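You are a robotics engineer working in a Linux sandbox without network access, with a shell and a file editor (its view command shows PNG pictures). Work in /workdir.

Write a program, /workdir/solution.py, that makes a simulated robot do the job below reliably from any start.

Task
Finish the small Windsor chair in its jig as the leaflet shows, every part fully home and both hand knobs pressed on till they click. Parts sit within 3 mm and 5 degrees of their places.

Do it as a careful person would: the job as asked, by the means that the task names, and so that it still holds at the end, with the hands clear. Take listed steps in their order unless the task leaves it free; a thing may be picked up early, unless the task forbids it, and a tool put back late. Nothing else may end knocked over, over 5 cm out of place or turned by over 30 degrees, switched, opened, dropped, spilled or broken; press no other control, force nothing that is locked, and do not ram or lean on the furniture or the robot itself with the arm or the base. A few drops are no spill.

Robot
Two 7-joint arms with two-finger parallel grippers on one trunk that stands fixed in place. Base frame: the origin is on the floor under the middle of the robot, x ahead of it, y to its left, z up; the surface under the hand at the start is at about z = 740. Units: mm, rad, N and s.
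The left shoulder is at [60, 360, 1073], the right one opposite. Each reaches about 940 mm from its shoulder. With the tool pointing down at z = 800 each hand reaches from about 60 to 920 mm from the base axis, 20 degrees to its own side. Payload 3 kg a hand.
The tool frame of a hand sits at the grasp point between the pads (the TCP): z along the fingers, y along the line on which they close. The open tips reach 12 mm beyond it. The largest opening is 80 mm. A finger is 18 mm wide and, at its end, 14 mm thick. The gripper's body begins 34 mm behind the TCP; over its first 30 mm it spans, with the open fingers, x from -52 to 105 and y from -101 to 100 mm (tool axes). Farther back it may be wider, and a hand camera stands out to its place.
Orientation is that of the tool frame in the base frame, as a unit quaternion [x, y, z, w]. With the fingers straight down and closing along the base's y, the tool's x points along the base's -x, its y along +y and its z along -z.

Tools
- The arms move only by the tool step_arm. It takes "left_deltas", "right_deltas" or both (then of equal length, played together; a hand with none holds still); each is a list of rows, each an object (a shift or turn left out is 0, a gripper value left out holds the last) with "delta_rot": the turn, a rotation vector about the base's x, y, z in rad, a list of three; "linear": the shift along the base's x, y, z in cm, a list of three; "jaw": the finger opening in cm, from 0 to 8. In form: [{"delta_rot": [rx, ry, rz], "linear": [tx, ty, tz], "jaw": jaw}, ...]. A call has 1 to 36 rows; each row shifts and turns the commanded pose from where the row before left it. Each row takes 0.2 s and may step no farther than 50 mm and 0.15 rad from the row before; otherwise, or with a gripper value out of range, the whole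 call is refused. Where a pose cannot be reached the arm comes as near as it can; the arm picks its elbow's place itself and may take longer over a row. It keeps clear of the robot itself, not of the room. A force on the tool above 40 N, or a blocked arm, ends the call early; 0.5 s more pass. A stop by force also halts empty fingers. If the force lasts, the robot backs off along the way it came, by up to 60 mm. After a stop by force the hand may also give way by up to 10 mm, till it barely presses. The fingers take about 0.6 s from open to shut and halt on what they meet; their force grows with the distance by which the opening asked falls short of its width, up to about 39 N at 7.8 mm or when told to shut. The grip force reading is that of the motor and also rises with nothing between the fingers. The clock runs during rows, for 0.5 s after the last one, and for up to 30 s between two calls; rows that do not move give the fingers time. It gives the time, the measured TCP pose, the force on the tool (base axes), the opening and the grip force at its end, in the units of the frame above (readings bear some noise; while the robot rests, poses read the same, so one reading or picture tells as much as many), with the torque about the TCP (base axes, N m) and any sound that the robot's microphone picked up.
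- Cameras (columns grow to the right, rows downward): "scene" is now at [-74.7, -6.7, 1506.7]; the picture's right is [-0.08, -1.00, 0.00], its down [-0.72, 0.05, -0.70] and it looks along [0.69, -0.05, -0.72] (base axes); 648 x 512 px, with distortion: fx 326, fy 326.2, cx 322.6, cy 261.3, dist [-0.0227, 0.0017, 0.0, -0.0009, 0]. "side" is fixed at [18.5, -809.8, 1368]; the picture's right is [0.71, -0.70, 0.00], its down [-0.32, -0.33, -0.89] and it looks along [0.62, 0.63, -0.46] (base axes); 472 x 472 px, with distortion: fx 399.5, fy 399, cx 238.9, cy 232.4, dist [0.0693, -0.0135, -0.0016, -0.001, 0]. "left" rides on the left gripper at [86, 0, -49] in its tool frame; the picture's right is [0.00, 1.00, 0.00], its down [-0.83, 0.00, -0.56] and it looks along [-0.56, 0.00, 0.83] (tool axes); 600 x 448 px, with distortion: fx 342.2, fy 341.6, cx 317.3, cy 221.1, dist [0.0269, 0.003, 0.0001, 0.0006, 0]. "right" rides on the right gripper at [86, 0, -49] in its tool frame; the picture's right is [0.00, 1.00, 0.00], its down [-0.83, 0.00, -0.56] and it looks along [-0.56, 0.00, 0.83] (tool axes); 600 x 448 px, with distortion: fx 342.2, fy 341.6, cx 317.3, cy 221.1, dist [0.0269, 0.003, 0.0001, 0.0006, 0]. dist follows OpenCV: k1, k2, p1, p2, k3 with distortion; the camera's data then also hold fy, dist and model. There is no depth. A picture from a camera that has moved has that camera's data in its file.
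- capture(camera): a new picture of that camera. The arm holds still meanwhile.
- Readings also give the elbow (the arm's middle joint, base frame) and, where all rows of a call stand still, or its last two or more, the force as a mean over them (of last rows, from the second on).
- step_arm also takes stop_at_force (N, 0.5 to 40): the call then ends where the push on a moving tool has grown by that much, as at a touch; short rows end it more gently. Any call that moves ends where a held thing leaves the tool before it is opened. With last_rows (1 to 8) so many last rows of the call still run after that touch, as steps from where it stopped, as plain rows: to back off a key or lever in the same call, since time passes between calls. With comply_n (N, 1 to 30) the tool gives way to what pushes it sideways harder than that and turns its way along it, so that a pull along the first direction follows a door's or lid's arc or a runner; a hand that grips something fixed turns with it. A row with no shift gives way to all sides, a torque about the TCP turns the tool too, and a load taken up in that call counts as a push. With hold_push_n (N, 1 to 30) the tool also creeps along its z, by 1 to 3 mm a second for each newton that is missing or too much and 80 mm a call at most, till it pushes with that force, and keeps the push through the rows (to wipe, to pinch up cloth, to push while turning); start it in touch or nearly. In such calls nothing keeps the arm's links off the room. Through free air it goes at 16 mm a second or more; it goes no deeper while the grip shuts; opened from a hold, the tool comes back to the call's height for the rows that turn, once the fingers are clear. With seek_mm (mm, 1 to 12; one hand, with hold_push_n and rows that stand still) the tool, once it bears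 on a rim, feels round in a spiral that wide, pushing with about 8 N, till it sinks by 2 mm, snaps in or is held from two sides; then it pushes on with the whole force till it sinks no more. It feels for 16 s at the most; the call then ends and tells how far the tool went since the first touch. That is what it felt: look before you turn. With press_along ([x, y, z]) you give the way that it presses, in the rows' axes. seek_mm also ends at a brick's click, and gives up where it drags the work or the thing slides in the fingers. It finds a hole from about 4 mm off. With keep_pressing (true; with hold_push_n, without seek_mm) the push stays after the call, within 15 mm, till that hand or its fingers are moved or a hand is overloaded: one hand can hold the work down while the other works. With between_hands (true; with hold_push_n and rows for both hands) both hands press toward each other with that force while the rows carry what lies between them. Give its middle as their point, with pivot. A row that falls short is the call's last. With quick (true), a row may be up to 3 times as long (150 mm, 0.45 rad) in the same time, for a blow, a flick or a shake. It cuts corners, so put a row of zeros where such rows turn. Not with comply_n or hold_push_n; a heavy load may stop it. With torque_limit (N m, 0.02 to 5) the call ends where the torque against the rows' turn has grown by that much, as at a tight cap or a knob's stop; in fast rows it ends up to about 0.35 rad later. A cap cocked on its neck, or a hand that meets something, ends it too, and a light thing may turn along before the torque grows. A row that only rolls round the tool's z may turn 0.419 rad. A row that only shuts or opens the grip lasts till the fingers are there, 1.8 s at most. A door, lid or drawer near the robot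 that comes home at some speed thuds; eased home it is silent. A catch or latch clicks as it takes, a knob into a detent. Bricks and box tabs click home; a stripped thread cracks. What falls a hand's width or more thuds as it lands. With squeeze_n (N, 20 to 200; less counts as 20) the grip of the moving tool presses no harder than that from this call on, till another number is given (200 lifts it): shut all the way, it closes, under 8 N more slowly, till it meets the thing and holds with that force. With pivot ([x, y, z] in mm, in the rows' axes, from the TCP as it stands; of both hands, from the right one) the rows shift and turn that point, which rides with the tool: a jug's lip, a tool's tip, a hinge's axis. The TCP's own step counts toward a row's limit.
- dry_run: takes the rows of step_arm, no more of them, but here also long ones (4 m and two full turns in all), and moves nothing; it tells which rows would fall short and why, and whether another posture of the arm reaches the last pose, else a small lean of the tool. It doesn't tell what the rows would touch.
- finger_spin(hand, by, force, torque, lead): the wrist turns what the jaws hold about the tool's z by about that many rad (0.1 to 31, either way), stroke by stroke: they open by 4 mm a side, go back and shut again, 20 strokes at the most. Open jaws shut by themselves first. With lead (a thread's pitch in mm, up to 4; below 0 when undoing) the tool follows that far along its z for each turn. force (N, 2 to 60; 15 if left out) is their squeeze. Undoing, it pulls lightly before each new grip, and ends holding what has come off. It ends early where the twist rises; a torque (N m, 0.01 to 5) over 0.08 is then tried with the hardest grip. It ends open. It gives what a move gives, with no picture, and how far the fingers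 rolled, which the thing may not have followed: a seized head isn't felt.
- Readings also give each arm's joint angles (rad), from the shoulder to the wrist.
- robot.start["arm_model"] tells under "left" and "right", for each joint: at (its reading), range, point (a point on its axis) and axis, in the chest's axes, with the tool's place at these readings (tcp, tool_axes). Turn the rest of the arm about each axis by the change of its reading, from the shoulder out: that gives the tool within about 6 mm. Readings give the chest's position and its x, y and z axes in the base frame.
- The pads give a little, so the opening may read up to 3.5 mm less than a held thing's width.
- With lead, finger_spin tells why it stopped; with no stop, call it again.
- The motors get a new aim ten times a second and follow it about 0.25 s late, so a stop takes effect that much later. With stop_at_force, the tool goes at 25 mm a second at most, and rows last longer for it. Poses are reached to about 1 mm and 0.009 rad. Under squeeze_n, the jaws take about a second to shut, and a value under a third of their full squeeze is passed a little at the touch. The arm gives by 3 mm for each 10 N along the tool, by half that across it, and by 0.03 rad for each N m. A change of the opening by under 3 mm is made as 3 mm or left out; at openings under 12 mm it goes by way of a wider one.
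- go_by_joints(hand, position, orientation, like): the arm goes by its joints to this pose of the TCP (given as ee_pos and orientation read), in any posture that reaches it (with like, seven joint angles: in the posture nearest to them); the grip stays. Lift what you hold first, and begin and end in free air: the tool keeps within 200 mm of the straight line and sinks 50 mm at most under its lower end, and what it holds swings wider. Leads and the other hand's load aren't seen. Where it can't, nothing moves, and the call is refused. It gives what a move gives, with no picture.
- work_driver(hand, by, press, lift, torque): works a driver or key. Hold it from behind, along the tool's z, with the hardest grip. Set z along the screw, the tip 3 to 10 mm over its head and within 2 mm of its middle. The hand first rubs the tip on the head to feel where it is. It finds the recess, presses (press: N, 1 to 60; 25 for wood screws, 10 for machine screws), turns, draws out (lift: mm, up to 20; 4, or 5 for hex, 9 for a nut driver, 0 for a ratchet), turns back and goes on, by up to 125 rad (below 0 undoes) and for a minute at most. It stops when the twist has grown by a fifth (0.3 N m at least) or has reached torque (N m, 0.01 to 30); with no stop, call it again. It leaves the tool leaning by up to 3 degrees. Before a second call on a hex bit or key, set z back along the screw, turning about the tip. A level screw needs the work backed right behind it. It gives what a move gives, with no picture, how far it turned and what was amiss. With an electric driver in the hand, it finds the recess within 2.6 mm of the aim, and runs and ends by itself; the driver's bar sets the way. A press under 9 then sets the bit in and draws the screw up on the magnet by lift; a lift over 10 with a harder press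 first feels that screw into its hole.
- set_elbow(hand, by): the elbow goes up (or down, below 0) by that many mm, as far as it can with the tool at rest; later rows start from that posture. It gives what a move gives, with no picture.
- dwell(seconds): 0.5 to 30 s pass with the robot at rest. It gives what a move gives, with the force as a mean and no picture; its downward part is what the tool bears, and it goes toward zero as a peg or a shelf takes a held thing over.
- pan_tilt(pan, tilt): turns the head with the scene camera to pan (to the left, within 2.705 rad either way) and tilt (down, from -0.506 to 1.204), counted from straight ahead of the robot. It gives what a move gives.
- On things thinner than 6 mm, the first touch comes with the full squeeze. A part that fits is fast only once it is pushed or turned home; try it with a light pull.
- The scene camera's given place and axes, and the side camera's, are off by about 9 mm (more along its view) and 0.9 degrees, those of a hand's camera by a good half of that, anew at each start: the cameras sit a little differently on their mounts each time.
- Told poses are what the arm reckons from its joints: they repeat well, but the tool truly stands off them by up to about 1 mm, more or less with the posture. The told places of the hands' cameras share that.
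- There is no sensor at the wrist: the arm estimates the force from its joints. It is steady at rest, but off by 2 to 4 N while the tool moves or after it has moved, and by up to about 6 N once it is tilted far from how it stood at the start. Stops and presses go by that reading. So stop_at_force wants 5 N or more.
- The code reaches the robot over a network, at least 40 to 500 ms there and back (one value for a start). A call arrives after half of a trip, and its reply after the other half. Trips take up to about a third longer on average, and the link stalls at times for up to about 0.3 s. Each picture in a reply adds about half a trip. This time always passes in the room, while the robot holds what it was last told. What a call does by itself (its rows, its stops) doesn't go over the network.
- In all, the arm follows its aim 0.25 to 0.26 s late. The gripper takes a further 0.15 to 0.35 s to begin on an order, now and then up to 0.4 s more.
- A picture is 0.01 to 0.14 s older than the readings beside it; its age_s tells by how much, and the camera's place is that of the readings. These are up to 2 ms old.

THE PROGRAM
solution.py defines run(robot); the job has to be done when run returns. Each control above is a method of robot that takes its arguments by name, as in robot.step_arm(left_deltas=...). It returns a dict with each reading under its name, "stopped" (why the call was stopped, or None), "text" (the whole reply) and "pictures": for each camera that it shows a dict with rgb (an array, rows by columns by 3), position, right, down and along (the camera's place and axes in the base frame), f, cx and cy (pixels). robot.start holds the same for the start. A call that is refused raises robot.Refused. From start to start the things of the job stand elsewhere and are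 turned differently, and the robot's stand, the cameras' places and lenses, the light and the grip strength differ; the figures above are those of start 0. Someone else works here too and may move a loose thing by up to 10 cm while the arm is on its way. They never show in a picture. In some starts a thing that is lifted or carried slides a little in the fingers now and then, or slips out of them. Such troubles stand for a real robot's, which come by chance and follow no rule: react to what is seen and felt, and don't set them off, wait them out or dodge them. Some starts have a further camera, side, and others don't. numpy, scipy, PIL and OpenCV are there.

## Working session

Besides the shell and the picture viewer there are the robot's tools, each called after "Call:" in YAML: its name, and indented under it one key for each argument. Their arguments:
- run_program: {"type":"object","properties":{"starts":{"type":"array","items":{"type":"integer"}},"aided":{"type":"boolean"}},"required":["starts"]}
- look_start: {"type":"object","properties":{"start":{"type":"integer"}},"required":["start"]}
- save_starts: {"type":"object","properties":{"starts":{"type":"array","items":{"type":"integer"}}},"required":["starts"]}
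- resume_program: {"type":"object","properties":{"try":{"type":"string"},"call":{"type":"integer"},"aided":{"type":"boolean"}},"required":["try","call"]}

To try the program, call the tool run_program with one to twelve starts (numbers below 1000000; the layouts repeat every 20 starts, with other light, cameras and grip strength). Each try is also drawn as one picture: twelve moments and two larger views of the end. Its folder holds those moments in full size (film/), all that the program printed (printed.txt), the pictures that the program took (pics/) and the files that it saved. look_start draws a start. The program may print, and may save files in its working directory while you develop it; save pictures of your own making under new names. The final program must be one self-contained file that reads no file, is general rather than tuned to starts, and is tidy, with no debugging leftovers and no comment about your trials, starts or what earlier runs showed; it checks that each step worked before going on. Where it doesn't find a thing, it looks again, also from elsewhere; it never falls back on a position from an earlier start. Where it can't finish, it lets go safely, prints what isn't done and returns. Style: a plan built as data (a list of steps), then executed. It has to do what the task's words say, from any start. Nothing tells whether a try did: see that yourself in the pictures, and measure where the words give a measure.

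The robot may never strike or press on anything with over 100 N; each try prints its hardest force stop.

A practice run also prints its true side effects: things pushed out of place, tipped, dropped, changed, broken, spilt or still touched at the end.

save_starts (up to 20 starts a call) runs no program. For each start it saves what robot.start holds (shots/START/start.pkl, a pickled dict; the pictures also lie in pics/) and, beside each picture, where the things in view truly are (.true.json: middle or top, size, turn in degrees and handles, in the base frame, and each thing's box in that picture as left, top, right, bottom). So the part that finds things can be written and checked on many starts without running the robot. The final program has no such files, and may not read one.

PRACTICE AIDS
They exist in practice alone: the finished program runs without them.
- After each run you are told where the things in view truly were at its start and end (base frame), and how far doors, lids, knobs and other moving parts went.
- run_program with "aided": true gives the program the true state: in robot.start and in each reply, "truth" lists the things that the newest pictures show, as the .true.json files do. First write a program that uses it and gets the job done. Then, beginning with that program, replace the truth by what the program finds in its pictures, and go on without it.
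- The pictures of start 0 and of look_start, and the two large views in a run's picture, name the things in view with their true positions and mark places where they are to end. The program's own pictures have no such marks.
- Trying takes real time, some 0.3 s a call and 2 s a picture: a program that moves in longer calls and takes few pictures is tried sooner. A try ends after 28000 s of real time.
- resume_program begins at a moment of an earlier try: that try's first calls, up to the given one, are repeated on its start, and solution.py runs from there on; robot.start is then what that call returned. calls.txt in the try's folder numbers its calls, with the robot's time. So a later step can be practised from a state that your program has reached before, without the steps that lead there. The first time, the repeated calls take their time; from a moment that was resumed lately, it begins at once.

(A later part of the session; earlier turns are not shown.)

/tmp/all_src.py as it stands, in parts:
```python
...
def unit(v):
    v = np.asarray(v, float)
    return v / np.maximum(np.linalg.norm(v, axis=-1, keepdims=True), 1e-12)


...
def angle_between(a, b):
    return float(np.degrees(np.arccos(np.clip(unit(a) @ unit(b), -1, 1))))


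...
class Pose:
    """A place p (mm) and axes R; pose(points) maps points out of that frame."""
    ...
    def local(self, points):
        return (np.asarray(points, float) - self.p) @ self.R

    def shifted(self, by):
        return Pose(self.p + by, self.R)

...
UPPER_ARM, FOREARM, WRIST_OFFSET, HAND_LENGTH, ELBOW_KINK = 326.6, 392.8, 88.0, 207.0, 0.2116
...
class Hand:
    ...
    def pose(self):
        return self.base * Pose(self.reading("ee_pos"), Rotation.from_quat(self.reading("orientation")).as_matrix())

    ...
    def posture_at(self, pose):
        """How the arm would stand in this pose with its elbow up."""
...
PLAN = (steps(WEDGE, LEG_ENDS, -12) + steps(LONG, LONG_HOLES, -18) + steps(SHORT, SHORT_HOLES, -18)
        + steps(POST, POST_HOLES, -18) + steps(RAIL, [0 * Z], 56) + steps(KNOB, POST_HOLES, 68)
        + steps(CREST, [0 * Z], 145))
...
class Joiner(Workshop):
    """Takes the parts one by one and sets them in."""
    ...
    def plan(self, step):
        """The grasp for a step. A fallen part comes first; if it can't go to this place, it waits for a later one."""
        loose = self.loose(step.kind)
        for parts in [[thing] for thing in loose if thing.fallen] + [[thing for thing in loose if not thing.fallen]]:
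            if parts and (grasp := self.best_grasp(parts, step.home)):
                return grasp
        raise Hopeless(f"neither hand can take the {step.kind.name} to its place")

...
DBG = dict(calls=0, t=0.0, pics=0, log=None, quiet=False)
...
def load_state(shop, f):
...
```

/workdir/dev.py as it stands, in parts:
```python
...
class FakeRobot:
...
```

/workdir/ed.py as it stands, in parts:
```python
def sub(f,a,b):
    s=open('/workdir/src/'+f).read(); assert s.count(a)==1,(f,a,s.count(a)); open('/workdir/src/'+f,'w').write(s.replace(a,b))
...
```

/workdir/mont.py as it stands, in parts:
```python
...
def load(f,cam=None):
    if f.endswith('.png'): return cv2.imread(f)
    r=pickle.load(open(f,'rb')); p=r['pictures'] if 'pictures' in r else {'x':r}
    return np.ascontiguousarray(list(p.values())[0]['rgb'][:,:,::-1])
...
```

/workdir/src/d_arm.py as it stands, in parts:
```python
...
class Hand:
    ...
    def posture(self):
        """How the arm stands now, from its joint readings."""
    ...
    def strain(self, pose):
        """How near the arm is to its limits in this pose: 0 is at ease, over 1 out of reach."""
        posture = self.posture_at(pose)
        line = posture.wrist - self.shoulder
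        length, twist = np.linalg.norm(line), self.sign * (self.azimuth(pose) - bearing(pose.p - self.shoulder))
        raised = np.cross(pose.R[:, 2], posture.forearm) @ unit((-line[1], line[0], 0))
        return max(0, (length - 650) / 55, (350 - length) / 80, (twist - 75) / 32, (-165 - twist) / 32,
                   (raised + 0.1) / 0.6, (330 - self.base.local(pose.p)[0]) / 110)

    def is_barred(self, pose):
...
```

```bash
cd /workdir; cat > t.py <<'E'
import re,sys,glob
for d in sorted(glob.glob('runs/02[456]_start*')):
    try: L=open(d+'/log.txt').read().split('\n')
    except: continue
    for i,l in enumerate(L):
        m=[x for x in re.findall(r'\[([^\[\]]*)\]',l) if len(x.split())==7 and re.fullmatch(r'[-\d\. ]+',x)]
        if m:
            q=[float(v) for v in m[-1].split()]
            if abs(q[4])>1.7 or q[5]<0.15:
                print(d,i+1,l[:200]); break
E
python t.py; python - <<'E'
import pickle
m=pickle.load(open('/workdir/shots/0/start.pkl','rb'))['arm_model']
print(m['right']['range']); print(m['left']['range'])
E
```

```text
runs/024_start203 45 [137 177s cpu29]   elbow left -138.23 [-2.11 -0.21  2.15  2.78  2.49  0.11 -2.16] [-18.31 -79.39 -12.8 ]
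runs/025_start209 66 [180 205s cpu32]   elbow left -96.52 [ 0.27  0.24 -0.28  2.88 -0.47 -0.35  0.21] [-104.1   119.94  -48.74]
runs/025_start210 22 [94 135s cpu28]   elbow left -137.82 [-1.68 -0.2   2.45  2.72  2.29  0.11 -2.14] [-44.    -9.31  -9.98]
runs/025_start213 288 [589 773s cpu98]   elbow right 68.93 [-1.73 -0.24  2.15  2.99 -0.23 -0.33  0.6 ] [-119.68    7.72  -43.92]
runs/025_start215 69 [168 234s cpu37]   elbow left -179.91 [-1.2  -0.24  2.06  2.75  2.34  0.07 -1.87] [-97.02 -90.87 -19.42]
runs/025_start216 289 [589 741s cpu101]   dry right (row 4: the arm can't take that pose from this posture; short by 37.0  of 5 gap 100 100 strain 2.00 [-172.92 -291.2     8.  ] [ 0.01  0.23  0.09  3.03  0.1  -0.37 -0.03]
runs/025_start217 175 [384 538s cpu66]   elbow left 57.75 [ 0.24  0.47  0.23  1.94  0.8   0.1  -1.05] [-3.   10.94 -6.84]
runs/026_start221 77 [227 343s cpu54]   elbow left 55.00 [-0.65  0.24  0.81  2.71 -2.44  0.07  2.05] [  7.13 104.54 -14.91]
runs/026_start222 71 [212 243s cpu51]   elbow right 252.09 [ 2.    0.88 -1.21  2.27  2.71 -0.   -1.55] [-45.86 140.22 -57.28]
runs/026_start223 43 [131 224s cpu29]   elbow left -45.40 [-1.39 -0.14  1.49  2.84  2.3   0.02 -1.93] [ -23.23 -114.29  -18.69]
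runs/026_start224 69 [199 253s cpu39]   elbow right -51.02 [ 0.77 -0.38 -0.43  2.8   0.38  0.14 -0.73] [ -2.3  -25.55 -12.05]
runs/026_start225 410 [969 1766s cpu507]   elbow right 102.81 [-1.32 -0.25  1.79  2.85  2.5   0.11 -2.  ] [-47.76 100.01 -18.19]
runs/026_start227 133 [346 624s cpu180]   elbow left -195.75 [ 1.84  0.74 -1.31  2.24 -1.11 -0.07  2.  ] [ -9.02   8.3  -11.89]
runs/026_start228 738 [1691 2607s cpu347]   elbow left -47.52 [ 1.35  0.27 -0.63  2.57 -1.23  0.13  1.9 ] [-6.58  3.62 -2.73]
runs/026_start229 47 [147 168s cpu29]   elbow left 65.78 [-0.53  0.29  0.73  2.87  0.47 -0.33 -0.61] [-103.08   54.08  -40.52]
[[-2.86234, 2.86234], [-1.72788, 1.72788], [-2.86234, 2.86234], [0.10472, 3.03687], [-2.86234, 2.86234], [-0.57596, 3.12414], [-3.64774, 2.07694]]
[[-2.86234, 2.86234], [-1.72788, 1.72788], [-2.86234, 2.86234], [0.10472, 3.03687], [-2.86234, 2.86234], [-0.57596, 3.12414], [-3.64774, 2.07694]]
```

```bash
cd /workdir; sed -n 400,427p runs/026_start225/log.txt | cut -c1-260; echo ...; sed -n 455,480p runs/026_start225/log.txt | cut -c1-260
```

```text
[952 1732s cpu502]   anchor 1.00 [-0.15 -0.04  0.1 ] p952
[952 1732s cpu502] set 0.91 [-20.1 -88.6  69.5] yaw -20.0 lean [0.1 0. ] off [-0.07 -0.61  1.52] [0.95, 0.9, 0.78]
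[958 1743s cpu502]   ! left step_arm [-19.32 -89.56  96.84] F [-1.   1.8 17.9] open 0.00 ['heard: snap']
[958 1743s cpu502] poked 18 [-19.23 -89.61  84.84] [-1.   1.8 17.9]
[962 1745s cpu502]   anchor 0.69 [-0.    0.22 -0.06] p961
[962 1745s cpu502]   anchor 1.00 [-0.13 -0.03  0.11] p962
[962 1745s cpu502] set 0.88 [-20.3 -87.9  68.3] yaw -20.0 lean [ 0.1 -0. ] off [-0.31  0.13  0.32] [0.94, 0.72, 0.63]
[962 1745s cpu502] STATE 17
[965 1754s cpu503]   elbow left 105.45 [ 0.28 -0.56 -0.42  2.36 -0.22  1.3  -0.03] [-2.11 17.54  0.  ]
[966 1756s cpu503]   elbow left 83.02 [ 0.12 -0.53 -0.29  2.37 -0.14  1.28 -0.1 ] [-2.06 11.32 -0.91]
[969 1766s cpu507]   elbow right 102.81 [-1.32 -0.25  1.79  2.85  2.5   0.11 -2.  ] [-47.76 100.01 -18.19]
[970 1768s cpu507]   elbow right 78.11 [-1.49 -0.17  1.85  2.81  2.71  0.06 -2.32] [-25.42  84.93  -9.78]
[972 1768s cpu509]   dry right (row 2: joint 4 at its end (1 is at the shoulder); short by 28.0 mm an of 9 gap 100 100 strain 2.29 [ -93.43 -204.39   22.3 ] [-1.49 -0.17  1.85  2.81  2.71  0.06 -2.32]
[973 1768s cpu509]   dry right (row 5: joint 5, 6 at its end (1 is at the shoulder); short by 44.0 mm of 9 gap 100 100 strain 1.31 [ -64.45 -238.64  127.53] [-1.49 -0.17  1.85  2.81  2.71  0.06 -2.32]
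[974 1768s cpu509]   dry right (row 5: joint 5, 6 at its end (1 is at the shoulder); short by 34.0 mm of 9 gap 100 100 strain 1.50 [ -71.9  -229.83  123.61] [-1.49 -0.17  1.85  2.81  2.71  0.06 -2.32]
[975 1768s cpu509]   dry right (row 6: joint 5, 6 at its end (1 is at the shoulder); short by 40.0 mm of 12 gap 100 100 strain 1.68 [-135.51 -372.84  104.79] [-1.49 -0.17  1.85  2.81  2.71  0.06 -2.32]
[976 1768s cpu509]   dry right (row 4: joint 5, 6 at its end (1 is at the shoulder); short by 11.0 mm of 10 gap 100 100 strain 2.34 [-134.25 -231.79   94.48] [-1.49 -0.17  1.85  2.81  2.71  0.06 -2.32]
[977 1768s cpu511]   dry right (row 2: joint 4 at its end (1 is at the shoulder); short by 28.0 mm an of 9 gap 100 100 strain 2.29 [ -93.43 -204.39   22.3 ] [-1.49 -0.17  1.85  2.81  2.71  0.06 -2.32]
[978 1768s cpu511]   dry right (row 5: joint 5, 6 at its end (1 is at the shoulder); short by 44.0 mm of 9 gap 100 100 strain 1.31 [ -64.45 -238.64  127.53] [-1.49 -0.17  1.85  2.81  2.71  0.06 -2.32]
[979 1768s cpu511]   dry right (row 5: joint 5, 6 at its end (1 is at the shoulder); short by 34.0 mm of 9 gap 100 100 strain 1.50 [ -71.9  -229.83  123.61] [-1.49 -0.17  1.85  2.81  2.71  0.06 -2.32]
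[980 1768s cpu511]   dry right (row 6: joint 5, 6 at its end (1 is at the shoulder); short by 40.0 mm of 12 gap 100 100 strain 1.68 [-135.51 -372.84  104.79] [-1.49 -0.17  1.85  2.81  2.71  0.06 -2.32]
[981 1768s cpu511]   dry right (row 4: joint 5, 6 at its end (1 is at the shoulder); short by 11.0 mm of 10 gap 100 100 strain 2.34 [-134.25 -231.79   94.48] [-1.49 -0.17  1.85  2.81  2.71  0.06 -2.32]
[981 1768s cpu511]   no way to park right
[982 1779s cpu511]   ! right step_arm [-116.75 -176.38  126.31] F [-1.8 -0.7  0.4] open 79.90 ['right hand out of reach, approached as far as the arm can: row 5 (row 5: joint 5, 6 at its end (1 is at the shoulder); short by 42.0 mm and 0.0 rad)']
[985 1783s cpu512]   elbow right -51.04 [ 0.66 -0.38 -0.42  2.76  2.7  -0.41 -2.71] [148.84  49.92  58.42]
[986 1784s cpu512]   elbow right -50.75 [ 0.66 -0.38 -0.42  2.76  2.7  -0.41 -2.71] [148.74  49.91  58.42]
[988 1786s cpu513] inspect hand knob 0.77 [ -82.3 -175.8 -135. ] yaw 0.3 lean [ 0. -0.] [-0.58  0.29 -0.  ] ['p971', 'p988']
[988 1786s cpu514] == hand knob 2 of 2 right cost 2.98 tilt 21 [-3.  0. 16.] az 20 10 
...
[1035 1849s cpu523] before grip 0.74 [ 1.    0.2  -0.61] p1035
[1039 1853s cpu523] before grip 0.58 [ 1.11  0.19 -0.84] p1039
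[1040 1855s cpu523] gripped right [ -85.5  -177.77 -118.68] F [-1.4 -0.8  1.3] T [ 0.05 -0.12  0.03] open 20.20
[1041 1857s cpu523] lifted right [ -85.81 -178.17  -78.78] F [-2.  -0.6 -0.4] T [-0.13 -0.2  -0.06] open 20.20
[1043 1862s cpu526]   ! right step_arm [-106.88 -103.08   -3.19] F [-2.5 -0.2  1. ] open 0.00 ['heard: thud']
[1043 1862s cpu526] DROPPED hand knob [-106.88 -103.08   -3.19]
[1044 1864s cpu526] RETRY hand knob 2 of 2 the hand knob slipped out of the fingers
[1044 1864s cpu526] STATE retry
[1049 1877s cpu528]   elbow right 210.02 [ 0.17 -0.51  0.26  2.58 -0.1   1.42 -0.55] [-4.57  8.27 -1.72]
[1050 1878s cpu528]   elbow right 45.44 [ 0.17 -0.51  0.26  2.58 -0.1   1.42 -0.55] [-4.5   8.36 -2.22]
[1057 1885s cpu535] TRUTH []
[1057 1885s cpu535] FALLEN? 0.77 [ -89.26 -149.7  -127.46] [ -89.3 -149.7 -135. ] yaw -33.6 lean [-0. -0.] ['p1051', 'p1054', 'p1057']
[1060 1901s cpu537]   elbow right 179.04 [-1.23 -0.21  1.76  2.85  2.55  0.11 -2.08] [-50.07  82.55 -15.49]
[1061 1903s cpu537]   elbow right 68.31 [-1.48 -0.12  1.86  2.8   2.85  0.05 -2.54] [-19.96  59.52  -5.06]
[1063 1903s cpu540]   dry right (row 4: joint 5, 6 at its end (1 is at the shoulder); short by 12.0 mm of 9 gap 100 100 strain 1.67 [ -74.09 -218.68   94.42] [-1.48 -0.12  1.86  2.8   2.85  0.05 -2.54]
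[1064 1903s cpu540]   dry right (row 5: joint 5, 6 at its end (1 is at the shoulder); short by 45.0 mm of 9 gap 100 100 strain 1.36 [ -67.91 -226.84  127.48] [-1.48 -0.12  1.86  2.8   2.85  0.05 -2.54]
[1065 1903s cpu540]   dry right (row 5: joint 5, 6 at its end (1 is at the shoulder); short by 17.0 mm of 10 gap 100 100 strain 1.75 [ -81.82 -208.48  109.36] [-1.48 -0.12  1.86  2.8   2.85  0.05 -2.54]
[1066 1903s cpu540]   dry right (row 6: joint 5, 6 at its end (1 is at the shoulder); short by 43.0 mm of 12 gap 100 100 strain 1.76 [-139.13 -360.49  104.74] [-1.48 -0.12  1.86  2.8   2.85  0.05 -2.54]
[1067 1903s cpu540]   dry right (row 4: joint 5, 6 at its end (1 is at the shoulder); short by 11.0 mm of 10 gap 100 100 strain 2.38 [-138.09 -218.68   94.42] [-1.48 -0.12  1.86  2.8   2.85  0.05 -2.54]
[1068 1903s cpu542]   dry right (row 4: joint 5, 6 at its end (1 is at the shoulder); short by 12.0 mm of 9 gap 100 100 strain 1.67 [ -74.09 -218.68   94.42] [-1.48 -0.12  1.86  2.8   2.85  0.05 -2.54]
[1069 1903s cpu542]   dry right (row 5: joint 5, 6 at its end (1 is at the shoulder); short by 45.0 mm of 9 gap 100 100 strain 1.36 [ -67.91 -226.84  127.48] [-1.48 -0.12  1.86  2.8   2.85  0.05 -2.54]
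[1070 1903s cpu542]   dry right (row 5: joint 5, 6 at its end (1 is at the shoulder); short by 17.0 mm of 10 gap 100 100 strain 1.75 [ -81.82 -208.48  109.36] [-1.48 -0.12  1.86  2.8   2.85  0.05 -2.54]
[1071 1903s cpu542]   dry right (row 6: joint 5, 6 at its end (1 is at the shoulder); short by 43.0 mm of 12 gap 100 100 strain 1.76 [-139.13 -360.49  104.74] [-1.48 -0.12  1.86  2.8   2.85  0.05 -2.54]
[1072 1903s cpu542]   dry right (row 4: joint 5, 6 at its end (1 is at the shoulder); short by 11.0 mm of 10 gap 100 100 strain 2.38 [-138.09 -218.68   94.42] [-1.48 -0.12  1.86  2.8   2.85  0.05 -2.54]
[1072 1903s cpu542]   no way to park right
[1073 1914s cpu542]   ! right step_arm [-123.77 -153.08  125.81] F [-2.4 -0.7  0.9] open 79.90 ['right hand out of reach, approached as far as the arm can: row 5 (row 5: joint 5, 6 at its end (1 is at the shoulder); short by 42.0 mm and 0.0 rad)']
```

```bash
cd /workdir; cat dev.py | head -40; cat > t.py <<'E'
from dev import *
import glob,re,collections
for d in sorted(glob.glob('runs/025_start*')):
    sh=Joiner(FakeRobot()); sh.want_earlier=False
    S=sorted(glob.glob(d+'/state*.pkl')); load_state(sh,S[0]); c0=DBG['calls']
    log=open(d+'/log.txt').read()
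    out=[]
    for f in sorted(glob.glob(d+'/p*.pkl')):
        D=pickle.load(open(f,'rb')); h=sh.hands[D['side']=='right']; pose=Pose(*D['hand'])
        P=h.posture_at(pose); line=P.wrist-h.shoulder
        raised=np.cross(pose.R[:,2],P.forearm)@unit((-line[1],line[0],0))
        tag=f.split('/')[-1][:-4]
        if raised>-0.25:
            m=[l for l in log.split('\n') if tag in l]
            kind=m[0].split(']')[1].split()[0:2] if m else ['survey' if int(tag[1:])<=c0 else '?']
            out.append('%s %s %.2f/%.0f'%(tag,kind[0][:4]+(kind[1][:2] if kind[0]=='inspect' else ''),raised,angle_between(pose.R[:,2],P.forearm)))
    print(d[-3:],len(out),'; '.join(out)[:600])
E
python t.py
```

```text
import pickle,glob,sys,time,os
_src=''.join(open(f).read() for f in sorted(glob.glob('/workdir/src/[a-z]_*.py')))
open('/tmp/all_src.py','w').write(_src)
exec(compile(_src,'/tmp/all_src.py','exec'))
np.set_printoptions(suppress=True,linewidth=200,precision=2)
def ld(f):
    r=pickle.load(open(f,'rb')); return list(r['pictures'].values())[0] if 'pictures' in r else r
DBG['log']='print'
def ps_(p): return '%s yaw %.2f z-axis %s'%(np.round(p.p,2),p.yaw,np.round(np.degrees(p.R[:2,2]),2))
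def overlay(v,items,s=4,pad=15):
    px=[v.project(p(sh.points)) for sh,p in items]; px=np.concatenate(px); H,W=v.rgb.shape[:2]
    a=np.clip(px.min(0)-pad,0,[W-9,H-9]).astype(int); b=np.clip(px.max(0)+pad,a+8,[W,H]).astype(int)
    im=cv2.resize(np.clip(v.rgb[a[1]:b[1],a[0]:b[0],::-1],0,255).astype(np.uint8),None,fx=s,fy=s,interpolation=cv2.INTER_CUBIC)
    for sh,p in items:
        P,n,f,w=v.edges(sh,p,1.5)
        for q,ww,g in zip(v.project(p(P)),w,f):
            cv2.circle(im,tuple(np.round(((q-a+.5)*s-.5)*8).astype(int).tolist()),8,(0,255,0) if ww>.5 and np.linalg.norm(q-g)<.9 else (0,0,255),-1,cv2.LINE_AA,3)
    return im[::-1,::-1]
def sheet(ims,out,width=1600):
    rows=[[]]
    for i in ims:
        i=i[:,:width]
        if rows[-1] and sum(j.shape[1] for j in rows[-1])+i.shape[1]>width: rows.append([])
        rows[-1].append(i)
    R=[]
    for r in rows:
        h=max(i.shape[0] for i in r); x=np.hstack([np.pad(i,((0,h-i.shape[0]),(0,0),(0,0))) for i in r]); R.append(x)
    w=max(x.shape[1] for x in R)
    cv2.imwrite(out,np.vstack([np.pad(x,((0,0),(0,w-x.shape[1]),(0,0))) for x in R]))
def ortho(v,z,area,res):
    P=np.stack(np.broadcast_arrays(np.arange(area[1],area[0],-res)[:,None],np.arange(area[3],area[2],-res)[None],z),-1)
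    uv=v.project(P); return (v.sample(v.rgb,uv)*v.shows(P)[...,None]).astype(np.uint8)[:,:,::-1].copy()

class FakeRobot:
    start={}
def shop_at(f):
    sh=Workshop(FakeRobot()); load_state(sh,f); return sh
def rgb(v): return v.rgb.astype(np.uint8)[::-1,::-1,::-1]
def cost(shape,pose,views):
    e=[]
208 5 p018 surv -0.24/17; p059 surv -0.24/16; p288 ? -0.23/14; p300 anch -0.23/14; p308 anch -0.23/14
209 11 p018 surv -0.21/13; p062 surv -0.24/17; p184 befo -0.01/1; p280 ? -0.22/13; p293 anch -0.22/13; p303 anch -0.22/13; p399 ? -0.21/16; p409 anch 0.00/1; p410 anch -0.21/16; p420 anch -0.00/2; p421 anch -0.21/16
210 11 p018 surv -0.20/12; p098 befo 0.01/1; p390 anch -0.01/5; p402 anch -0.01/5; p561 inspha -0.22/14; p564 inspha -0.20/12; p570 befo -0.10/9; p574 befo -0.05/7; p608 befo -0.01/1; p612 befo 0.10/6; p652 befo -0.18/18
211 22 p060 surv -0.19/12; p098 ? -0.25/21; p099 befo -0.16/10; p110 anch -0.25/21; p121 anch -0.25/21; p126 ? -0.19/15; p140 anch -0.19/15; p151 anch -0.19/15; p246 ? -0.24/15; p247 befo -0.15/19; p260 anch -0.24/15; p270 anch -0.24/15; p277 ? -0.21/12; p288 anch -0.21/12; p298 anch -0.21/12; p397 anch -0.03/3; p407 anch -0.03/3; p562 befo -0.24/14; p569 befo -0.14/8; p598 befo -0.22/13; p602 befo -0.11/7; p634 befo -0.16/18
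212 8 p134 ? -0.17/14; p146 anch -0.16/14; p155 anch -0.16/14; p413 anch -0.05/6; p420 anch -0.05/6; p578 inspha 0.03/3; p584 befo -0.17/10; p588 befo -0.05/3
213 14 p018 surv -0.24/14; p100 ? -0.18/16; p113 anch -0.18/16; p125 anch -0.18/16; p395 anch 0.02/1; p405 anch 0.03/2; p567 befo -0.21/12; p571 befo -0.10/6; p591 inspha 0.03/3; p596 inspha -0.16/13; p602 befo 0.02/1; p608 befo -0.01/1; p639 befo 0.02/1; p643 befo 0.02/2
214 5 p018 surv -0.19/12; p132 befo -0.23/19; p407 anch 0.01/1; p418 anch 0.02/2; p457 befo -0.24/14
215 7 p061 surv -0.24/17; p170 FALL -0.01/1; p179 FALL -0.02/1; p235 FALL -0.02/1; p242 FALL -0.03/1; p299 FALL -0.00/0; p305 FALL -0.00/0
216 20 p018 surv -0.23/14; p060 surv -0.18/12; p183 befo 0.02/1; p243 ? -0.22/13; p255 anch -0.22/13; p264 anch -0.22/13; p269 ? -0.22/13; p280 anch -0.22/13; p287 anch -0.22/13; p351 befo -0.11/37; p382 ? -0.20/15; p391 anch 0.00/2; p392 anch -0.20/15; p400 anch -0.00/2; p401 anch -0.20/15; p434 befo -0.07/4; p558 befo -0.21/12; p562 befo -0.11/6; p588 befo -0.05/3; p644 befo -0.18/10
217 20 p097 ? -0.19/14; p098 befo -0.17/10; p111 anch -0.19/14; p121 anch -0.19/14; p127 ? -0.16/10; p138 anch -0.16/10; p149 anch -0.16/10; p155 ? -0.10/8; p166 anch -0.10/8; p174 anch -0.10/8; p179 ? -0.11/7; p180 befo -0.03/4; p190 anch -0.12/7; p199 anch -0.12/7; p234 ? -0.25/15; p246 anch -0.25/15; p256 anch -0.25/15; p385 anch -0.09/10; p393 anch -0.10/10; p565 inspha -0.19/11
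218 12 p018 surv -0.24/17; p059 surv -0.24/17; p277 ? -0.23/14; p289 anch -0.23/14; p299 anch -0.23/14; p398 ? -0.16/11; p408 anch 0.01/2; p409 anch -0.17/11; p419 anch 0.01/1; p420 anch -0.16/11; p451 befo -0.23/13; p547 befo -0.22/13
219 4 p018 surv -0.22/13; p403 anch -0.01/4; p413 anch -0.02/5; p538 befo -0.16/9
```

```bash
cd /workdir; cat > t.py <<'E'
from dev import *
import glob,re,collections
def raised0(h,pose):
    z,shoulder=pose.R[:,2],h.shoulder
    flange=pose.p-HAND_LENGTH*z
    out=unit((flange-shoulder)*(1,1,0)); lat=np.cross(Z,out)
    across=unit(np.cross(z,lat))
    line=flange-WRIST_OFFSET*across-shoulder
    length=min(max(np.linalg.norm(line),150),UPPER_ARM+FOREARM-0.5)
    ahead=line/np.linalg.norm(line); down=unit(ahead*ahead[2]-Z)
    bend=np.arccos((length**2+FOREARM**2-UPPER_ARM**2)/(2*length*FOREARM))
    forearm=np.cos(bend+ELBOW_KINK)*ahead+np.sin(bend+ELBOW_KINK)*down
    return np.arctan2(np.cross(z,forearm)@lat, z@forearm), z@lat, length
for d in sorted(glob.glob('runs/025_start*'))+['runs/026_start225','runs/026_start227']:
    sh=Joiner(FakeRobot()); sh.want_earlier=False
    S=sorted(glob.glob(d+'/state*.pkl')); load_state(sh,S[0]); c0=DBG['calls']
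    log=open(d+'/log.txt').read()
    out=[]
    for f in sorted(glob.glob(d+'/p*.pkl')):
        D=pickle.load(open(f,'rb')); h=sh.hands[D['side']=='right']; pose=Pose(*D['hand'])
        r,lat,L=raised0(h,pose)
        tag=f.split('/')[-1][:-4]
        if r>-0.12:
            m=[l for l in log.split('\n') if tag+"'" in l or l.endswith(tag)]
            kind=m[0].split(']')[1].split()[0:2] if m else ['survey' if int(tag[1:])<=c0 else '?']
            out.append('%s %s %.2f/%.2f/%d'%(tag[1:],kind[0][:4]+(kind[1][:2] if kind[0]=='inspect' else ''),r,lat,L))
    print(d[-3:],len(out),'; '.join(out)[:500])
E
python t.py
```

```text
208 0 
209 3 184 befo 0.33/-0.06/257; 409 anch 0.14/-0.13/449; 420 anch 0.10/-0.13/450
210 7 098 befo 0.43/-0.06/209; 390 anch 0.14/-0.19/437; 402 anch 0.14/-0.19/435; 570 befo -0.06/0.15/406; 574 befo 0.02/0.15/417; 608 befo 0.45/0.00/184; 612 befo 0.62/0.00/208
211 5 247 befo -0.08/0.36/525; 397 anch 0.02/-0.11/518; 407 anch 0.02/-0.11/517; 602 befo -0.11/0.00/345; 634 befo -0.11/0.26/350
212 4 413 anch 0.03/-0.17/508; 420 anch 0.03/-0.17/506; 578 inspha 0.37/0.12/210; 588 befo -0.05/0.00/312
213 8 395 anch 0.09/-0.08/476; 405 anch 0.11/-0.08/473; 571 befo -0.10/-0.01/339; 591 inspha 0.33/-0.12/225; 602 befo 0.24/-0.05/276; 608 befo 0.35/-0.05/292; 639 befo 0.23/0.08/254; 643 befo 0.38/0.08/276
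214 2 407 anch 0.19/-0.11/406; 418 anch 0.19/-0.10/405
215 6 170 FALL 0.40/0.05/192; 179 FALL 0.41/-0.04/192; 235 FALL 0.40/0.04/190; 242 FALL 0.39/-0.04/191; 299 FALL 0.43/0.05/195; 305 FALL 0.42/-0.05/196
216 7 183 befo 0.38/0.09/225; 351 befo -0.05/-0.62/345; 391 anch 0.14/-0.13/449; 400 anch 0.13/-0.14/448; 434 befo -0.05/-0.07/391; 562 befo -0.11/-0.00/341; 588 befo 0.37/-0.01/215
217 9 155 ? -0.07/0.19/293; 166 anch -0.07/0.19/294; 174 anch -0.07/0.19/294; 179 ? -0.11/0.07/308; 180 befo 0.03/-0.12/409; 190 anch -0.11/0.08/308; 199 anch -0.11/0.08/308; 385 anch -0.01/-0.22/520; 393 anch -0.02/-0.23/518
218 2 408 anch 0.21/-0.16/381; 419 anch 0.19/-0.15/381
219 2 403 anch 0.13/-0.18/439; 413 anch 0.11/-0.18/438
225 13 1022 inspha 0.50/-0.06/157; 1025 inspha 0.52/0.05/157; 1035 befo 0.58/0.09/200; 1039 befo 0.73/0.09/224; 1062 FALL 0.53/-0.04/154; 1079 FALL 0.51/0.05/154; 1118 ? 0.52/-0.04/153; 447 anch 0.16/-0.09/430; 455 anch 0.14/-0.10/430; 971 inspha 0.52/-0.05/157; 988 inspha 0.51/0.05/157; 994 befo 0.58/0.11/200; 998 befo 0.73/0.11/225
227 20 096 ? -0.12/0.13/318; 1007 befo -0.07/0.00/323; 1029 ? 0.36/-0.12/214; 228 ? -0.11/0.05/353; 239 anch -0.11/0.05/354; 249 anch -0.11/0.05/354; 256 befo -0.09/0.06/423; 262 befo -0.01/0.06/433; 305 befo -0.08/0.05/441; 351 anch 0.36/0.58/435; 362 anch 0.38/0.57/432; 370 ? -0.11/-0.04/301; 381 anch -0.11/-0.04/301; 392 anch -0.11/-0.04/301; 584 anch 0.09/-0.27/457; 594 anch 0.07/-0.27/457; 700 anch 0.02/0.75/486; 709 anch 0.00/0.75/487; 920 befo -0.03/-0.07/401; 926 befo 0.05/-0.07/412
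```

```bash
cd /workdir; grep -n "stopped\|RETRY\|DROPPED\|unwound\|no way" runs/026_start227/log.txt | grep -v "FORCE" | head -24 | cut -c1-300; echo; sed -n 790,812p runs/026_start227/log.txt | cut -c1-250
```

```text
26:[104 146s cpu26] DROPPED wedge [15.18 25.31 58.42]
27:[105 147s cpu26] RETRY wedge 1 of 4 the wedge slipped out of the fingers
70:[261 453s cpu134]   ! left step_arm [ -13.91  252.57 -120.6 ] F [-2.4 -0.7  0.5] open 40.30 ['stops so far: 1, the hardest at 40 N', 'stopped in row 2 (left hand): the force on the tool passed its limit at 40 N (the readings are from after the stop); the commanded pose is now the measured one']
76:[265 458s cpu134] RETRY wedge 3 of 4 the wedge wasn't gripped
109:[313 548s cpu161]   ! left step_arm [-180.86 -193.26 -120.55] F [-2.3  1.9  4.8] open 17.80 ['stops so far: 2, the hardest at 40 N', 'stopped in row 1 (left hand): the force on the tool passed its limit at 40 N (the readings are from after the stop); the commanded pose is now the measured one']
423:[609 1030s cpu218] DROPPED short spindle [117.54 214.39  62.99]
425:[610 1032s cpu218] RETRY short spindle 3 of 4 the short spindle slipped out of the fingers
579:[783 1334s cpu273] DROPPED arm post [ 34.85 199.53  98.9 ]
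581:[784 1335s cpu273] RETRY arm post 2 of 2 the arm post slipped out of the fingers
609:[833 1410s cpu293] RETRY arm post 2 of 2 the arm post isn't where it was
678:[930 1573s cpu334] DROPPED arm rail [ -38.77 -130.22  201.02]
680:[931 1574s cpu334] RETRY arm rail the arm rail slipped out of the fingers
777:[1043 1747s cpu367]   no way to park right
789:[1054 1753s cpu368]   no way to park right
801:[1065 1758s cpu368]   no way to park right
813:[1076 1763s cpu368]   no way to park right
825:[1087 1768s cpu369]   no way to park right
827:[1088 1772s cpu369] RETRY hand knob 2 of 2 the right hand didn't arrive
839:[1098 1772s cpu370]   no way to park right
851:[1109 1778s cpu370]   no way to park right
863:[1120 1783s cpu371]   no way to park right
875:[1131 1788s cpu371]   no way to park right
887:[1142 1793s cpu371]   no way to park right
889:[1143 1798s cpu371] RETRY hand knob 2 of 2 the right hand didn't arrive

[1055 1758s cpu368]   ! right step_arm [-203.62 -443.75   38.91] F [ 0.7  0.4 -1.2] open 79.90 ['right hand out of reach, approached as far as the arm can: row 1 (row 1: joint 6, 7 at its end (1 is at the shoulder); short by 41.0 mm and 0.0 rad)', 's
[1056 1758s cpu368]   dry right (row 1: joint 6, 7 at its end (1 is at the shoulder); short by 38.0 mm of 6 gap 100 100 strain 1.65 [-196.52 -453.01   78.34] [ 1.54  0.61 -1.89  2.75 -1.83 -0.57  2.07]
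[1057 1758s cpu368]   dry right (row 1: joint 6, 7 at its end (1 is at the shoulder); short by 27.0 mm of 6 gap 100 100 strain 1.86 [-203.62 -443.75   68.91] [ 1.54  0.61 -1.89  2.75 -1.83 -0.57  2.07]
[1058 1758s cpu368]   dry right (row 1: joint 6, 7 at its end (1 is at the shoulder); short by 27.0 mm of 7 gap 100 100 strain 1.86 [-203.62 -443.75   68.91] [ 1.54  0.61 -1.89  2.75 -1.83 -0.57  2.07]
[1059 1758s cpu368]   dry right (row 1: joint 6, 7 at its end (1 is at the shoulder); short by 27.0 mm of 7 gap 100 100 strain 1.86 [-203.62 -443.75   68.91] [ 1.54  0.61 -1.89  2.75 -1.83 -0.57  2.07]
[1060 1758s cpu368]   dry right (row 1: joint 6, 7 at its end (1 is at the shoulder); short by 37.0 mm of 7 gap 100 100 strain 1.85 [-203.62 -443.75   78.91] [ 1.54  0.61 -1.89  2.75 -1.83 -0.57  2.07]
[1061 1758s cpu368]   dry right (row 1: joint 6, 7 at its end (1 is at the shoulder); short by 38.0 mm of 6 gap 100 100 strain 1.65 [-196.52 -453.01   78.34] [ 1.54  0.61 -1.89  2.75 -1.83 -0.57  2.07]
[1062 1758s cpu368]   dry right (row 1: joint 6, 7 at its end (1 is at the shoulder); short by 27.0 mm of 6 gap 100 100 strain 1.86 [-203.62 -443.75   68.91] [ 1.54  0.61 -1.89  2.75 -1.83 -0.57  2.07]
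[1063 1758s cpu368]   dry right (row 1: joint 6, 7 at its end (1 is at the shoulder); short by 27.0 mm of 7 gap 100 100 strain 1.86 [-203.62 -443.75   68.91] [ 1.54  0.61 -1.89  2.75 -1.83 -0.57  2.07]
[1064 1758s cpu368]   dry right (row 1: joint 6, 7 at its end (1 is at the shoulder); short by 27.0 mm of 7 gap 100 100 strain 1.86 [-203.62 -443.75   68.91] [ 1.54  0.61 -1.89  2.75 -1.83 -0.57  2.07]
[1065 1758s cpu368]   dry right (row 1: joint 6, 7 at its end (1 is at the shoulder); short by 37.0 mm of 7 gap 100 100 strain 1.85 [-203.62 -443.75   78.91] [ 1.54  0.61 -1.89  2.75 -1.83 -0.57  2.07]
[1065 1758s cpu368]   no way to park right
[1066 1763s cpu368]   ! right step_arm [-203.62 -444.55   42.11] F [ 1.8  0.4 -1.2] open 79.90 ['right hand out of reach, approached as far as the arm can: row 1 (row 1: joint 6, 7 at its end (1 is at the shoulder); short by 41.0 mm and 0.0 rad)', 's
[1067 1763s cpu368]   dry right (row 1: joint 6, 7 at its end (1 is at the shoulder); short by 38.0 mm of 6 gap 100 100 strain 1.64 [-196.52 -453.67   81.01] [ 1.54  0.62 -1.9   2.75 -1.84 -0.58  2.08]
[1068 1763s cpu368]   dry right (row 1: joint 6, 7 at its end (1 is at the shoulder); short by 27.0 mm of 6 gap 100 100 strain 1.86 [-203.62 -444.55   72.11] [ 1.54  0.62 -1.9   2.75 -1.84 -0.58  2.08]
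[1069 1763s cpu368]   dry right (row 1: joint 6, 7 at its end (1 is at the shoulder); short by 27.0 mm of 7 gap 100 100 strain 1.86 [-203.62 -444.55   72.11] [ 1.54  0.62 -1.9   2.75 -1.84 -0.58  2.08]
[1070 1763s cpu368]   dry right (row 1: joint 6, 7 at its end (1 is at the shoulder); short by 27.0 mm of 7 gap 100 100 strain 1.86 [-203.62 -444.55   72.11] [ 1.54  0.62 -1.9   2.75 -1.84 -0.58  2.08]
[1071 1763s cpu368]   dry right (row 1: joint 6, 7 at its end (1 is at the shoulder); short by 37.0 mm of 7 gap 100 100 strain 1.84 [-203.62 -444.55   82.11] [ 1.54  0.62 -1.9   2.75 -1.84 -0.58  2.08]
[1072 1763s cpu368]   dry right (row 1: joint 6, 7 at its end (1 is at the shoulder); short by 38.0 mm of 6 gap 100 100 strain 1.64 [-196.52 -453.67   81.01] [ 1.54  0.62 -1.9   2.75 -1.84 -0.58  2.08]
[1073 1763s cpu368]   dry right (row 1: joint 6, 7 at its end (1 is at the shoulder); short by 27.0 mm of 6 gap 100 100 strain 1.86 [-203.62 -444.55   72.11] [ 1.54  0.62 -1.9   2.75 -1.84 -0.58  2.08]
[1074 1763s cpu368]   dry right (row 1: joint 6, 7 at its end (1 is at the shoulder); short by 27.0 mm of 7 gap 100 100 strain 1.86 [-203.62 -444.55   72.11] [ 1.54  0.62 -1.9   2.75 -1.84 -0.58  2.08]
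[1075 1763s cpu368]   dry right (row 1: joint 6, 7 at its end (1 is at the shoulder); short by 27.0 mm of 7 gap 100 100 strain 1.86 [-203.62 -444.55   72.11] [ 1.54  0.62 -1.9   2.75 -1.84 -0.58  2.08]
[1076 1763s cpu368]   dry right (row 1: joint 6, 7 at its end (1 is at the shoulder); short by 37.0 mm of 7 gap 100 100 strain 1.84 [-203.62 -444.55   82.11] [ 1.54  0.62 -1.9   2.75 -1.84 -0.58  2.08]
```

```bash
cd /workdir; n=$(grep -n "go_by_joints" runs/026_start221/log.txt | head -1 | cut -d: -f1); sed -n "$((n-10)),$((n+4))p" runs/026_start221/log.txt | cut -c1-300; grep -h "unwound" runs/02[456]*/log.txt | cut -c1-150 | head -20
```

```text
[464 710s cpu91]   ! left step_arm [ 56.74 -78.21  43.9 ] F [ 3.1 -1.3  1.5] open 20.50 ['stops so far: 1']
[465 712s cpu91]   ! left step_arm [ 57.05 -78.43  95.9 ] F [ 1.9  0.5 -2. ] open 20.50 ['stops so far: 1']
[467 712s cpu91]   anchor 0.72 [ 0.69 -0.81  0.65] p466
[467 712s cpu91]   anchor 0.95 [ 0.28  0.08 -0.16] p467
[467 712s cpu92] set 0.87 [ 55.7 -78.2 -18. ] yaw 30.0 lean [-0.1  0. ] off [-0.26  0.25 -0.  ] [0.92, 0.81, 0.8]
[467 712s cpu92] STATE 10
[467 712s cpu96] == short spindle 2 of 4 left cost 2.41 tilt 40 [ 0.  0. 62.] az -122 -40 
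[469 722s cpu96]   ! left step_arm [-62.02 501.27 274.72] F [1.4 0.1 0.4] open 20.50 ['stops so far: 1']
[470 724s cpu96]   elbow left 268.62 [-2.73  0.58  2.62  2.35 -0.28  1.32  0.03] [-2.85 22.22  0.25]
[471 725s cpu96]   elbow left 105.64 [-2.85  0.56  2.71  2.35 -0.23  1.31 -0.02] [-2.87 18.73  0.83]
[472 731s cpu96]   ! left go_by_joints [-61.22 500.57 275.12] F [ 3.  -0.3 -0.4] open 20.50 ['stops so far: 1']
[472 731s cpu96]   unwound left [-0.14  0.56  0.    2.35 -0.23  1.31 -0.02] [-0.27 -0.5   0.03  2.36  0.02  1.28 -0.24]
[474 736s cpu96]   ! left step_arm [ 98.19 332.92  -8.96] F [-1.7  0.2 -2.7] open 25.60 ['stops so far: 1']
[476 739s cpu96]   ! right step_arm [-28.92 -69.78 166.41] F [-0.6  1.2  2. ] open 79.90 ['stops so far: 1']
[478 739s cpu96] before grip 0.92 [0.1  0.11 0.35] p478
[592 778s cpu121]   unwound right [-0.29  0.53  0.    2.36  0.17  1.29 -0.38] [-0.24 -0.5   0.01  2.37  0.01  1.27 -0.23]
[415 611s cpu74]   unwound right [-0.31  0.55  0.    2.36  0.22  1.31 -0.42] [-0.25 -0.5   0.02  2.37  0.01  1.28 -0.23]
[214 255s cpu38]   unwound left [-0.14  0.56  0.    2.36 -0.23  1.31 -0.02] [-0.27 -0.5   0.03  2.36  0.02  1.28 -0.25]
[394 498s cpu69]   unwound left [-0.13  0.56  0.    2.36 -0.24  1.31 -0.01] [-0.27 -0.5   0.03  2.36  0.02  1.28 -0.24]
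[636 997s cpu108]   unwound right [-0.13  0.57  0.    2.35 -0.26  1.32  0.01] [-0.27 -0.5   0.04  2.36  0.01  1.28 -0.24]
[392 538s cpu71]   unwound left [-0.14  0.56  0.    2.36 -0.23  1.31 -0.02] [-0.27 -0.5   0.04  2.36  0.02  1.28 -0.24]
[377 482s cpu72]   unwound left [-0.14  0.56  0.    2.36 -0.23  1.3  -0.01] [-0.27 -0.49  0.04  2.36  0.02  1.28 -0.24]
[393 488s cpu69]   unwound left [-0.11  0.58  0.    2.36 -0.28  1.32  0.03] [-0.27 -0.5   0.04  2.37  0.01  1.28 -0.24]
[389 474s cpu70]   unwound left [-0.14  0.56  0.    2.36 -0.23  1.3  -0.02] [-0.27 -0.5   0.03  2.36  0.02  1.28 -0.24]
[472 731s cpu96]   unwound left [-0.14  0.56  0.    2.35 -0.23  1.31 -0.02] [-0.27 -0.5   0.03  2.36  0.02  1.28 -0.24]
[235 276s cpu54]   unwound right [-0.29  0.53  0.    2.36  0.16  1.29 -0.38] [-0.23 -0.5   0.01  2.36  0.    1.28 -0.23]
[828 1144s cpu309]   unwound right [-0.13  0.57  0.    2.36 -0.26  1.31  0.01] [-0.27 -0.5   0.03  2.36  0.02  1.28 -0.24]
[299 576s cpu91]   unwound right [-0.29  0.53  0.    2.36  0.17  1.29 -0.38] [-0.24 -0.5   0.01  2.37  0.    1.28 -0.22]
[347 658s cpu103]   unwound left [-0.3   0.54  0.    2.36  0.2   1.3  -0.41] [-0.24 -0.5   0.01  2.37  0.01  1.28 -0.24]
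[698 1352s cpu313]   unwound left [-0.14  0.56  0.    2.36 -0.24  1.31 -0.01] [-0.27 -0.5   0.04  2.36  0.02  1.28 -0.24]
[871 1737s cpu466]   unwound left [-0.29  0.53  0.    2.36  0.16  1.29 -0.38] [-0.24 -0.5   0.01  2.37  0.    1.27 -0.23]
[1089 1953s cpu551]   unwound right [-0.29  0.53  0.    2.37  0.17  1.29 -0.38] [-0.24 -0.5   0.01  2.37  0.01  1.27 -0.23]
[833 1423s cpu440]   unwound left [-0.13  0.56  0.    2.36 -0.24  1.31 -0.01] [-0.27 -0.5   0.04  2.37  0.02  1.28 -0.25]
[771 1210s cpu175]   unwound left [-0.11  0.59  0.    2.36 -0.28  1.32  0.03] [-0.27 -0.5   0.03  2.37  0.01  1.28 -0.24]
[180 216s cpu34]   unwound left [-0.13  0.56  0.    2.36 -0.24  1.31 -0.02] [-0.27 -0.5   0.03  2.36  0.02  1.28 -0.25]
```

```bash
cd /workdir; n=$(grep -n "refused" runs/026_start221/log.txt | head -1 | cut -d: -f1); sed -n "$((n-12)),$((n+4))p" runs/026_start221/log.txt | cut -c1-400; sed -n 755,768p runs/026_start227/log.txt | cut -c1-260
```

```text
[665 1096s cpu201]   elbow left 61.82 [ 2.66 -0.23 -2.57  2.41 -0.22  0.55  0.09] [ 1.97 14.45 -0.07]
[667 1098s cpu201]   ! right step_arm [  9.47 -79.25 171.71] F [ 0.6  0.8 -0.1] open 79.90 ['stops so far: 1']
[669 1098s cpu201] before grip 0.96 [-0.08  0.31 -0.21] p669
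[671 1100s cpu201]   ! left step_arm [ 44.18 353.81 -16.15] F [ 0.4 -0.7  0.6] open 31.10 ['stops so far: 1']
[672 1103s cpu201]   ! left step_arm [ 43.97 354.12 -61.15] F [2.4 0.7 2.5] open 31.10 ['stops so far: 1']
[673 1104s cpu201]   ! left step_arm [ 43.97 354.22 -61.15] F [2.7 0.5 2.6] open 16.70 ['stops so far: 1']
[673 1104s cpu201] gripped left [ 43.97 354.22 -61.15] F [2.7 0.5 2.6] T [ 0.02  0.41 -0.05] open 16.70
[674 1106s cpu201]   ! left step_arm [ 43.68 354.31 -21.45] F [ 1.2 -0.6 -0.1] open 16.70 ['stops so far: 1']
[674 1106s cpu201] lifted left [ 43.68 354.31 -21.45] F [ 1.2 -0.6 -0.1] T [ 0.11  0.24 -0.06] open 16.70
[676 1110s cpu202]   ! left step_arm [-60.72 499.57 275.82] F [ 0.9 -1.2  1.6] open 16.70 ['stops so far: 1']
[677 1112s cpu202]   elbow left -139.32 [ 2.41  0.55 -2.72  2.36  0.22  1.31 -0.43] [  5.53 -16.92   0.53]
[678 1113s cpu202]   elbow left -82.18 [ 2.41  0.55 -2.72  2.36  0.22  1.31 -0.43] [  5.68 -17.23   0.25]
[678 1113s cpu202] RETRY arm post 2 of 2 the robot refused go_by_joints: it found no way there; nothing moved
[678 1113s cpu202] STATE retry
[678 1113s cpu202] RETRY arm post 2 of 2 the robot refused go_by_joints: it found no way there; nothing moved
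[678 1113s cpu202] STATE retry
[678 1113s cpu202] RETRY arm post 2 of 2 the robot refused go_by_joints: it found no way there; nothing moved
[1021 1724s cpu361]   ! right step_arm [-19.45 -88.67 110.32] F [ 1.6  2.2 -0.3] open 29.70 ['stops so far: 2, the hardest at 40 N']
[1023 1724s cpu361]   anchor 0.87 [ 0.14 -1.07 -0.03] p1022
[1023 1724s cpu361]   anchor 0.92 [ 0.59 -0.31 -0.34] p1023
[1023 1724s cpu362] set 0.85 [-20.  -87.8  68.4] yaw 10.0 lean [-0. -0.] off [-0.01  0.21  0.44] [0.84, 0.96, 0.79]
[1023 1724s cpu362] STATE 17
[1025 1730s cpu363]   ! right step_arm [-203.14 -443.34  -19.19] F [2.3 0.6 0.7] open 79.90 ['stops so far: 2, the hardest at 40 N']
[1026 1733s cpu363]   ! right step_arm [-203.04 -442.53  -49.89] F [ 0.8 -0.1 -0. ] open 79.90 ['stops so far: 2, the hardest at 40 N']
[1027 1735s cpu363]   elbow right -114.20 [ 1.77 -0.21 -2.1   2.76 -2.05  0.2   2.03] [-26.03  -6.77  -8.37]
[1028 1736s cpu363]   elbow right -56.48 [ 1.77 -0.21 -2.1   2.76 -2.04  0.2   2.03] [-24.89  -6.44  -8.11]
[1030 1736s cpu365]   dry right (row 2: joint 6, 7 at its end (1 is at the shoulder); short by 8.0 mm  of 8 gap 100 100 strain 1.58 [-192.53 -456.65   31.53] [ 1.77 -0.21 -2.1   2.76 -2.04  0.2   2.03]
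[1031 1736s cpu365]   dry right (row 3: joint 6, 7 at its end (1 is at the shoulder); short by 37.0 mm of 8 gap 100 100 strain 1.49 [-191.03 -458.68   64.58] [ 1.77 -0.21 -2.1   2.76 -2.04  0.2   2.03]
[1032 1736s cpu365]   dry right (row 3: joint 6, 7 at its end (1 is at the shoulder); short by 16.0 mm of 9 gap 100 100 strain 1.70 [-197.04 -450.56   48.11] [ 1.77 -0.21 -2.1   2.76 -2.04  0.2   2.03]
[1033 1736s cpu365]   dry right (row 4: joint 6, 7 at its end (1 is at the shoulder); short by 43.0 mm of 9 gap 100 100 strain 1.61 [-196.03 -451.91   79.42] [ 1.77 -0.21 -2.1   2.76 -2.04  0.2   2.03]
[1034 1736s cpu365]   dry right (row 3: joint 6, 7 at its end (1 is at the shoulder); short by 32.0 mm of 8 gap 100 100 strain 1.82 [-203.04 -442.43   70.21] [ 1.77 -0.21 -2.1   2.76 -2.04  0.2   2.03]
```

```bash
cd /workdir; rm -rf src_026; cp -r src src_026; cat > t.py <<'E'
from ed import *
sub('d_arm.py','''        raised = np.cross(pose.R[:, 2], posture.forearm) @ unit((-line[1], line[0], 0))
        return max(0, (length - 650) / 55, (350 - length) / 80, (twist - 75) / 32, (-165 - twist) / 32,
                   (raised + 0.1) / 0.6, (330 - self.base.local(pose.p)[0]) / 110)
''','''        sideways = unit((-line[1], line[0], 0))
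        raised, rolled_over = np.cross(pose.R[:, 2], posture.forearm) @ sideways, self.sign * posture.flat @ sideways
        return max(0, (length - 650) / 55, (350 - length) / 80, (twist - 75) / 32, (-165 - twist) / 32,
                   (raised + 0.1) / 0.6, 0.98 * rolled_over, (330 - self.base.local(pose.p)[0]) / 110)
''')
E
cat ed.py; python t.py; cat > plan_all.py <<'E'
from dev import *
import glob,sys
for d in sys.argv[1:]:
    sh=Joiner(FakeRobot()); sh.want_earlier=False
    S=sorted(glob.glob('runs/'+d+'/state*.pkl')); load_state(sh,S[0]); out=[]
    for k,step in enumerate(PLAN):
        for _ in range(3):
            try: g=sh.plan(step)
            except Hopeless: out.append('%s NONE'%step.name); g=None; break
            h=g.hand; fl=[]
            for pose in (g.start*g.hold.tool,(g.start*g.hold.tool).shifted(60*Z),g.goal*g.hold.tool):
                P=h.posture_at(pose); line=P.wrist-h.shoulder; fl.append(h.sign*P.flat@unit((-line[1],line[0],0)))
            if max(fl)>0.5 or g.cost>4 or not g.final: out.append('%s%d %s c%.1f fl%s%s'%(step.kind.name[:4],k,h.side[0],g.cost,np.round(fl,1),'' if g.final else ' RELAY'))
            g.thing.pose=g.goal; g.thing.holder=None
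            if g.final: g.thing.home=True; break
        if g is None: break
    print(d[-3:],'; '.join(out),flush=True)
E
(python plan_all.py 025_start{208..213} > /tmp/a.txt &  python plan_all.py 025_start{214..219} > /tmp/b.txt; wait); cat /tmp/a.txt /tmp/b.txt
```

```text
def sub(f,a,b):
    s=open('/workdir/src/'+f).read(); assert s.count(a)==1,(f,a,s.count(a)); open('/workdir/src/'+f,'w').write(s.replace(a,b))
def cut(f,a,b,new):
    """replace from a up to (not including) b"""
    s=open('/workdir/src/'+f).read(); assert s.count(a)==1,(f,a,s.count(a)); i=s.index(a); j=s.index(b,i+1) if b else len(s)
    open('/workdir/src/'+f,'w').write(s[:i]+new+s[j:])
208 cres18 r c9.4 fl[-0.8 -0.9 -0.9] RELAY
209 
210 
211 
212 
213 cres18 r c4.6 fl[-1. -1. -1.]
214 arm 15 r c4.2 fl[-0.9 -1.  -1. ]
215 hand17 l c6.8 fl[-1. -1. -1.]
216 
217 hand17 r c4.6 fl[-0.6 -0.7 -0.9]
218 
219 
```

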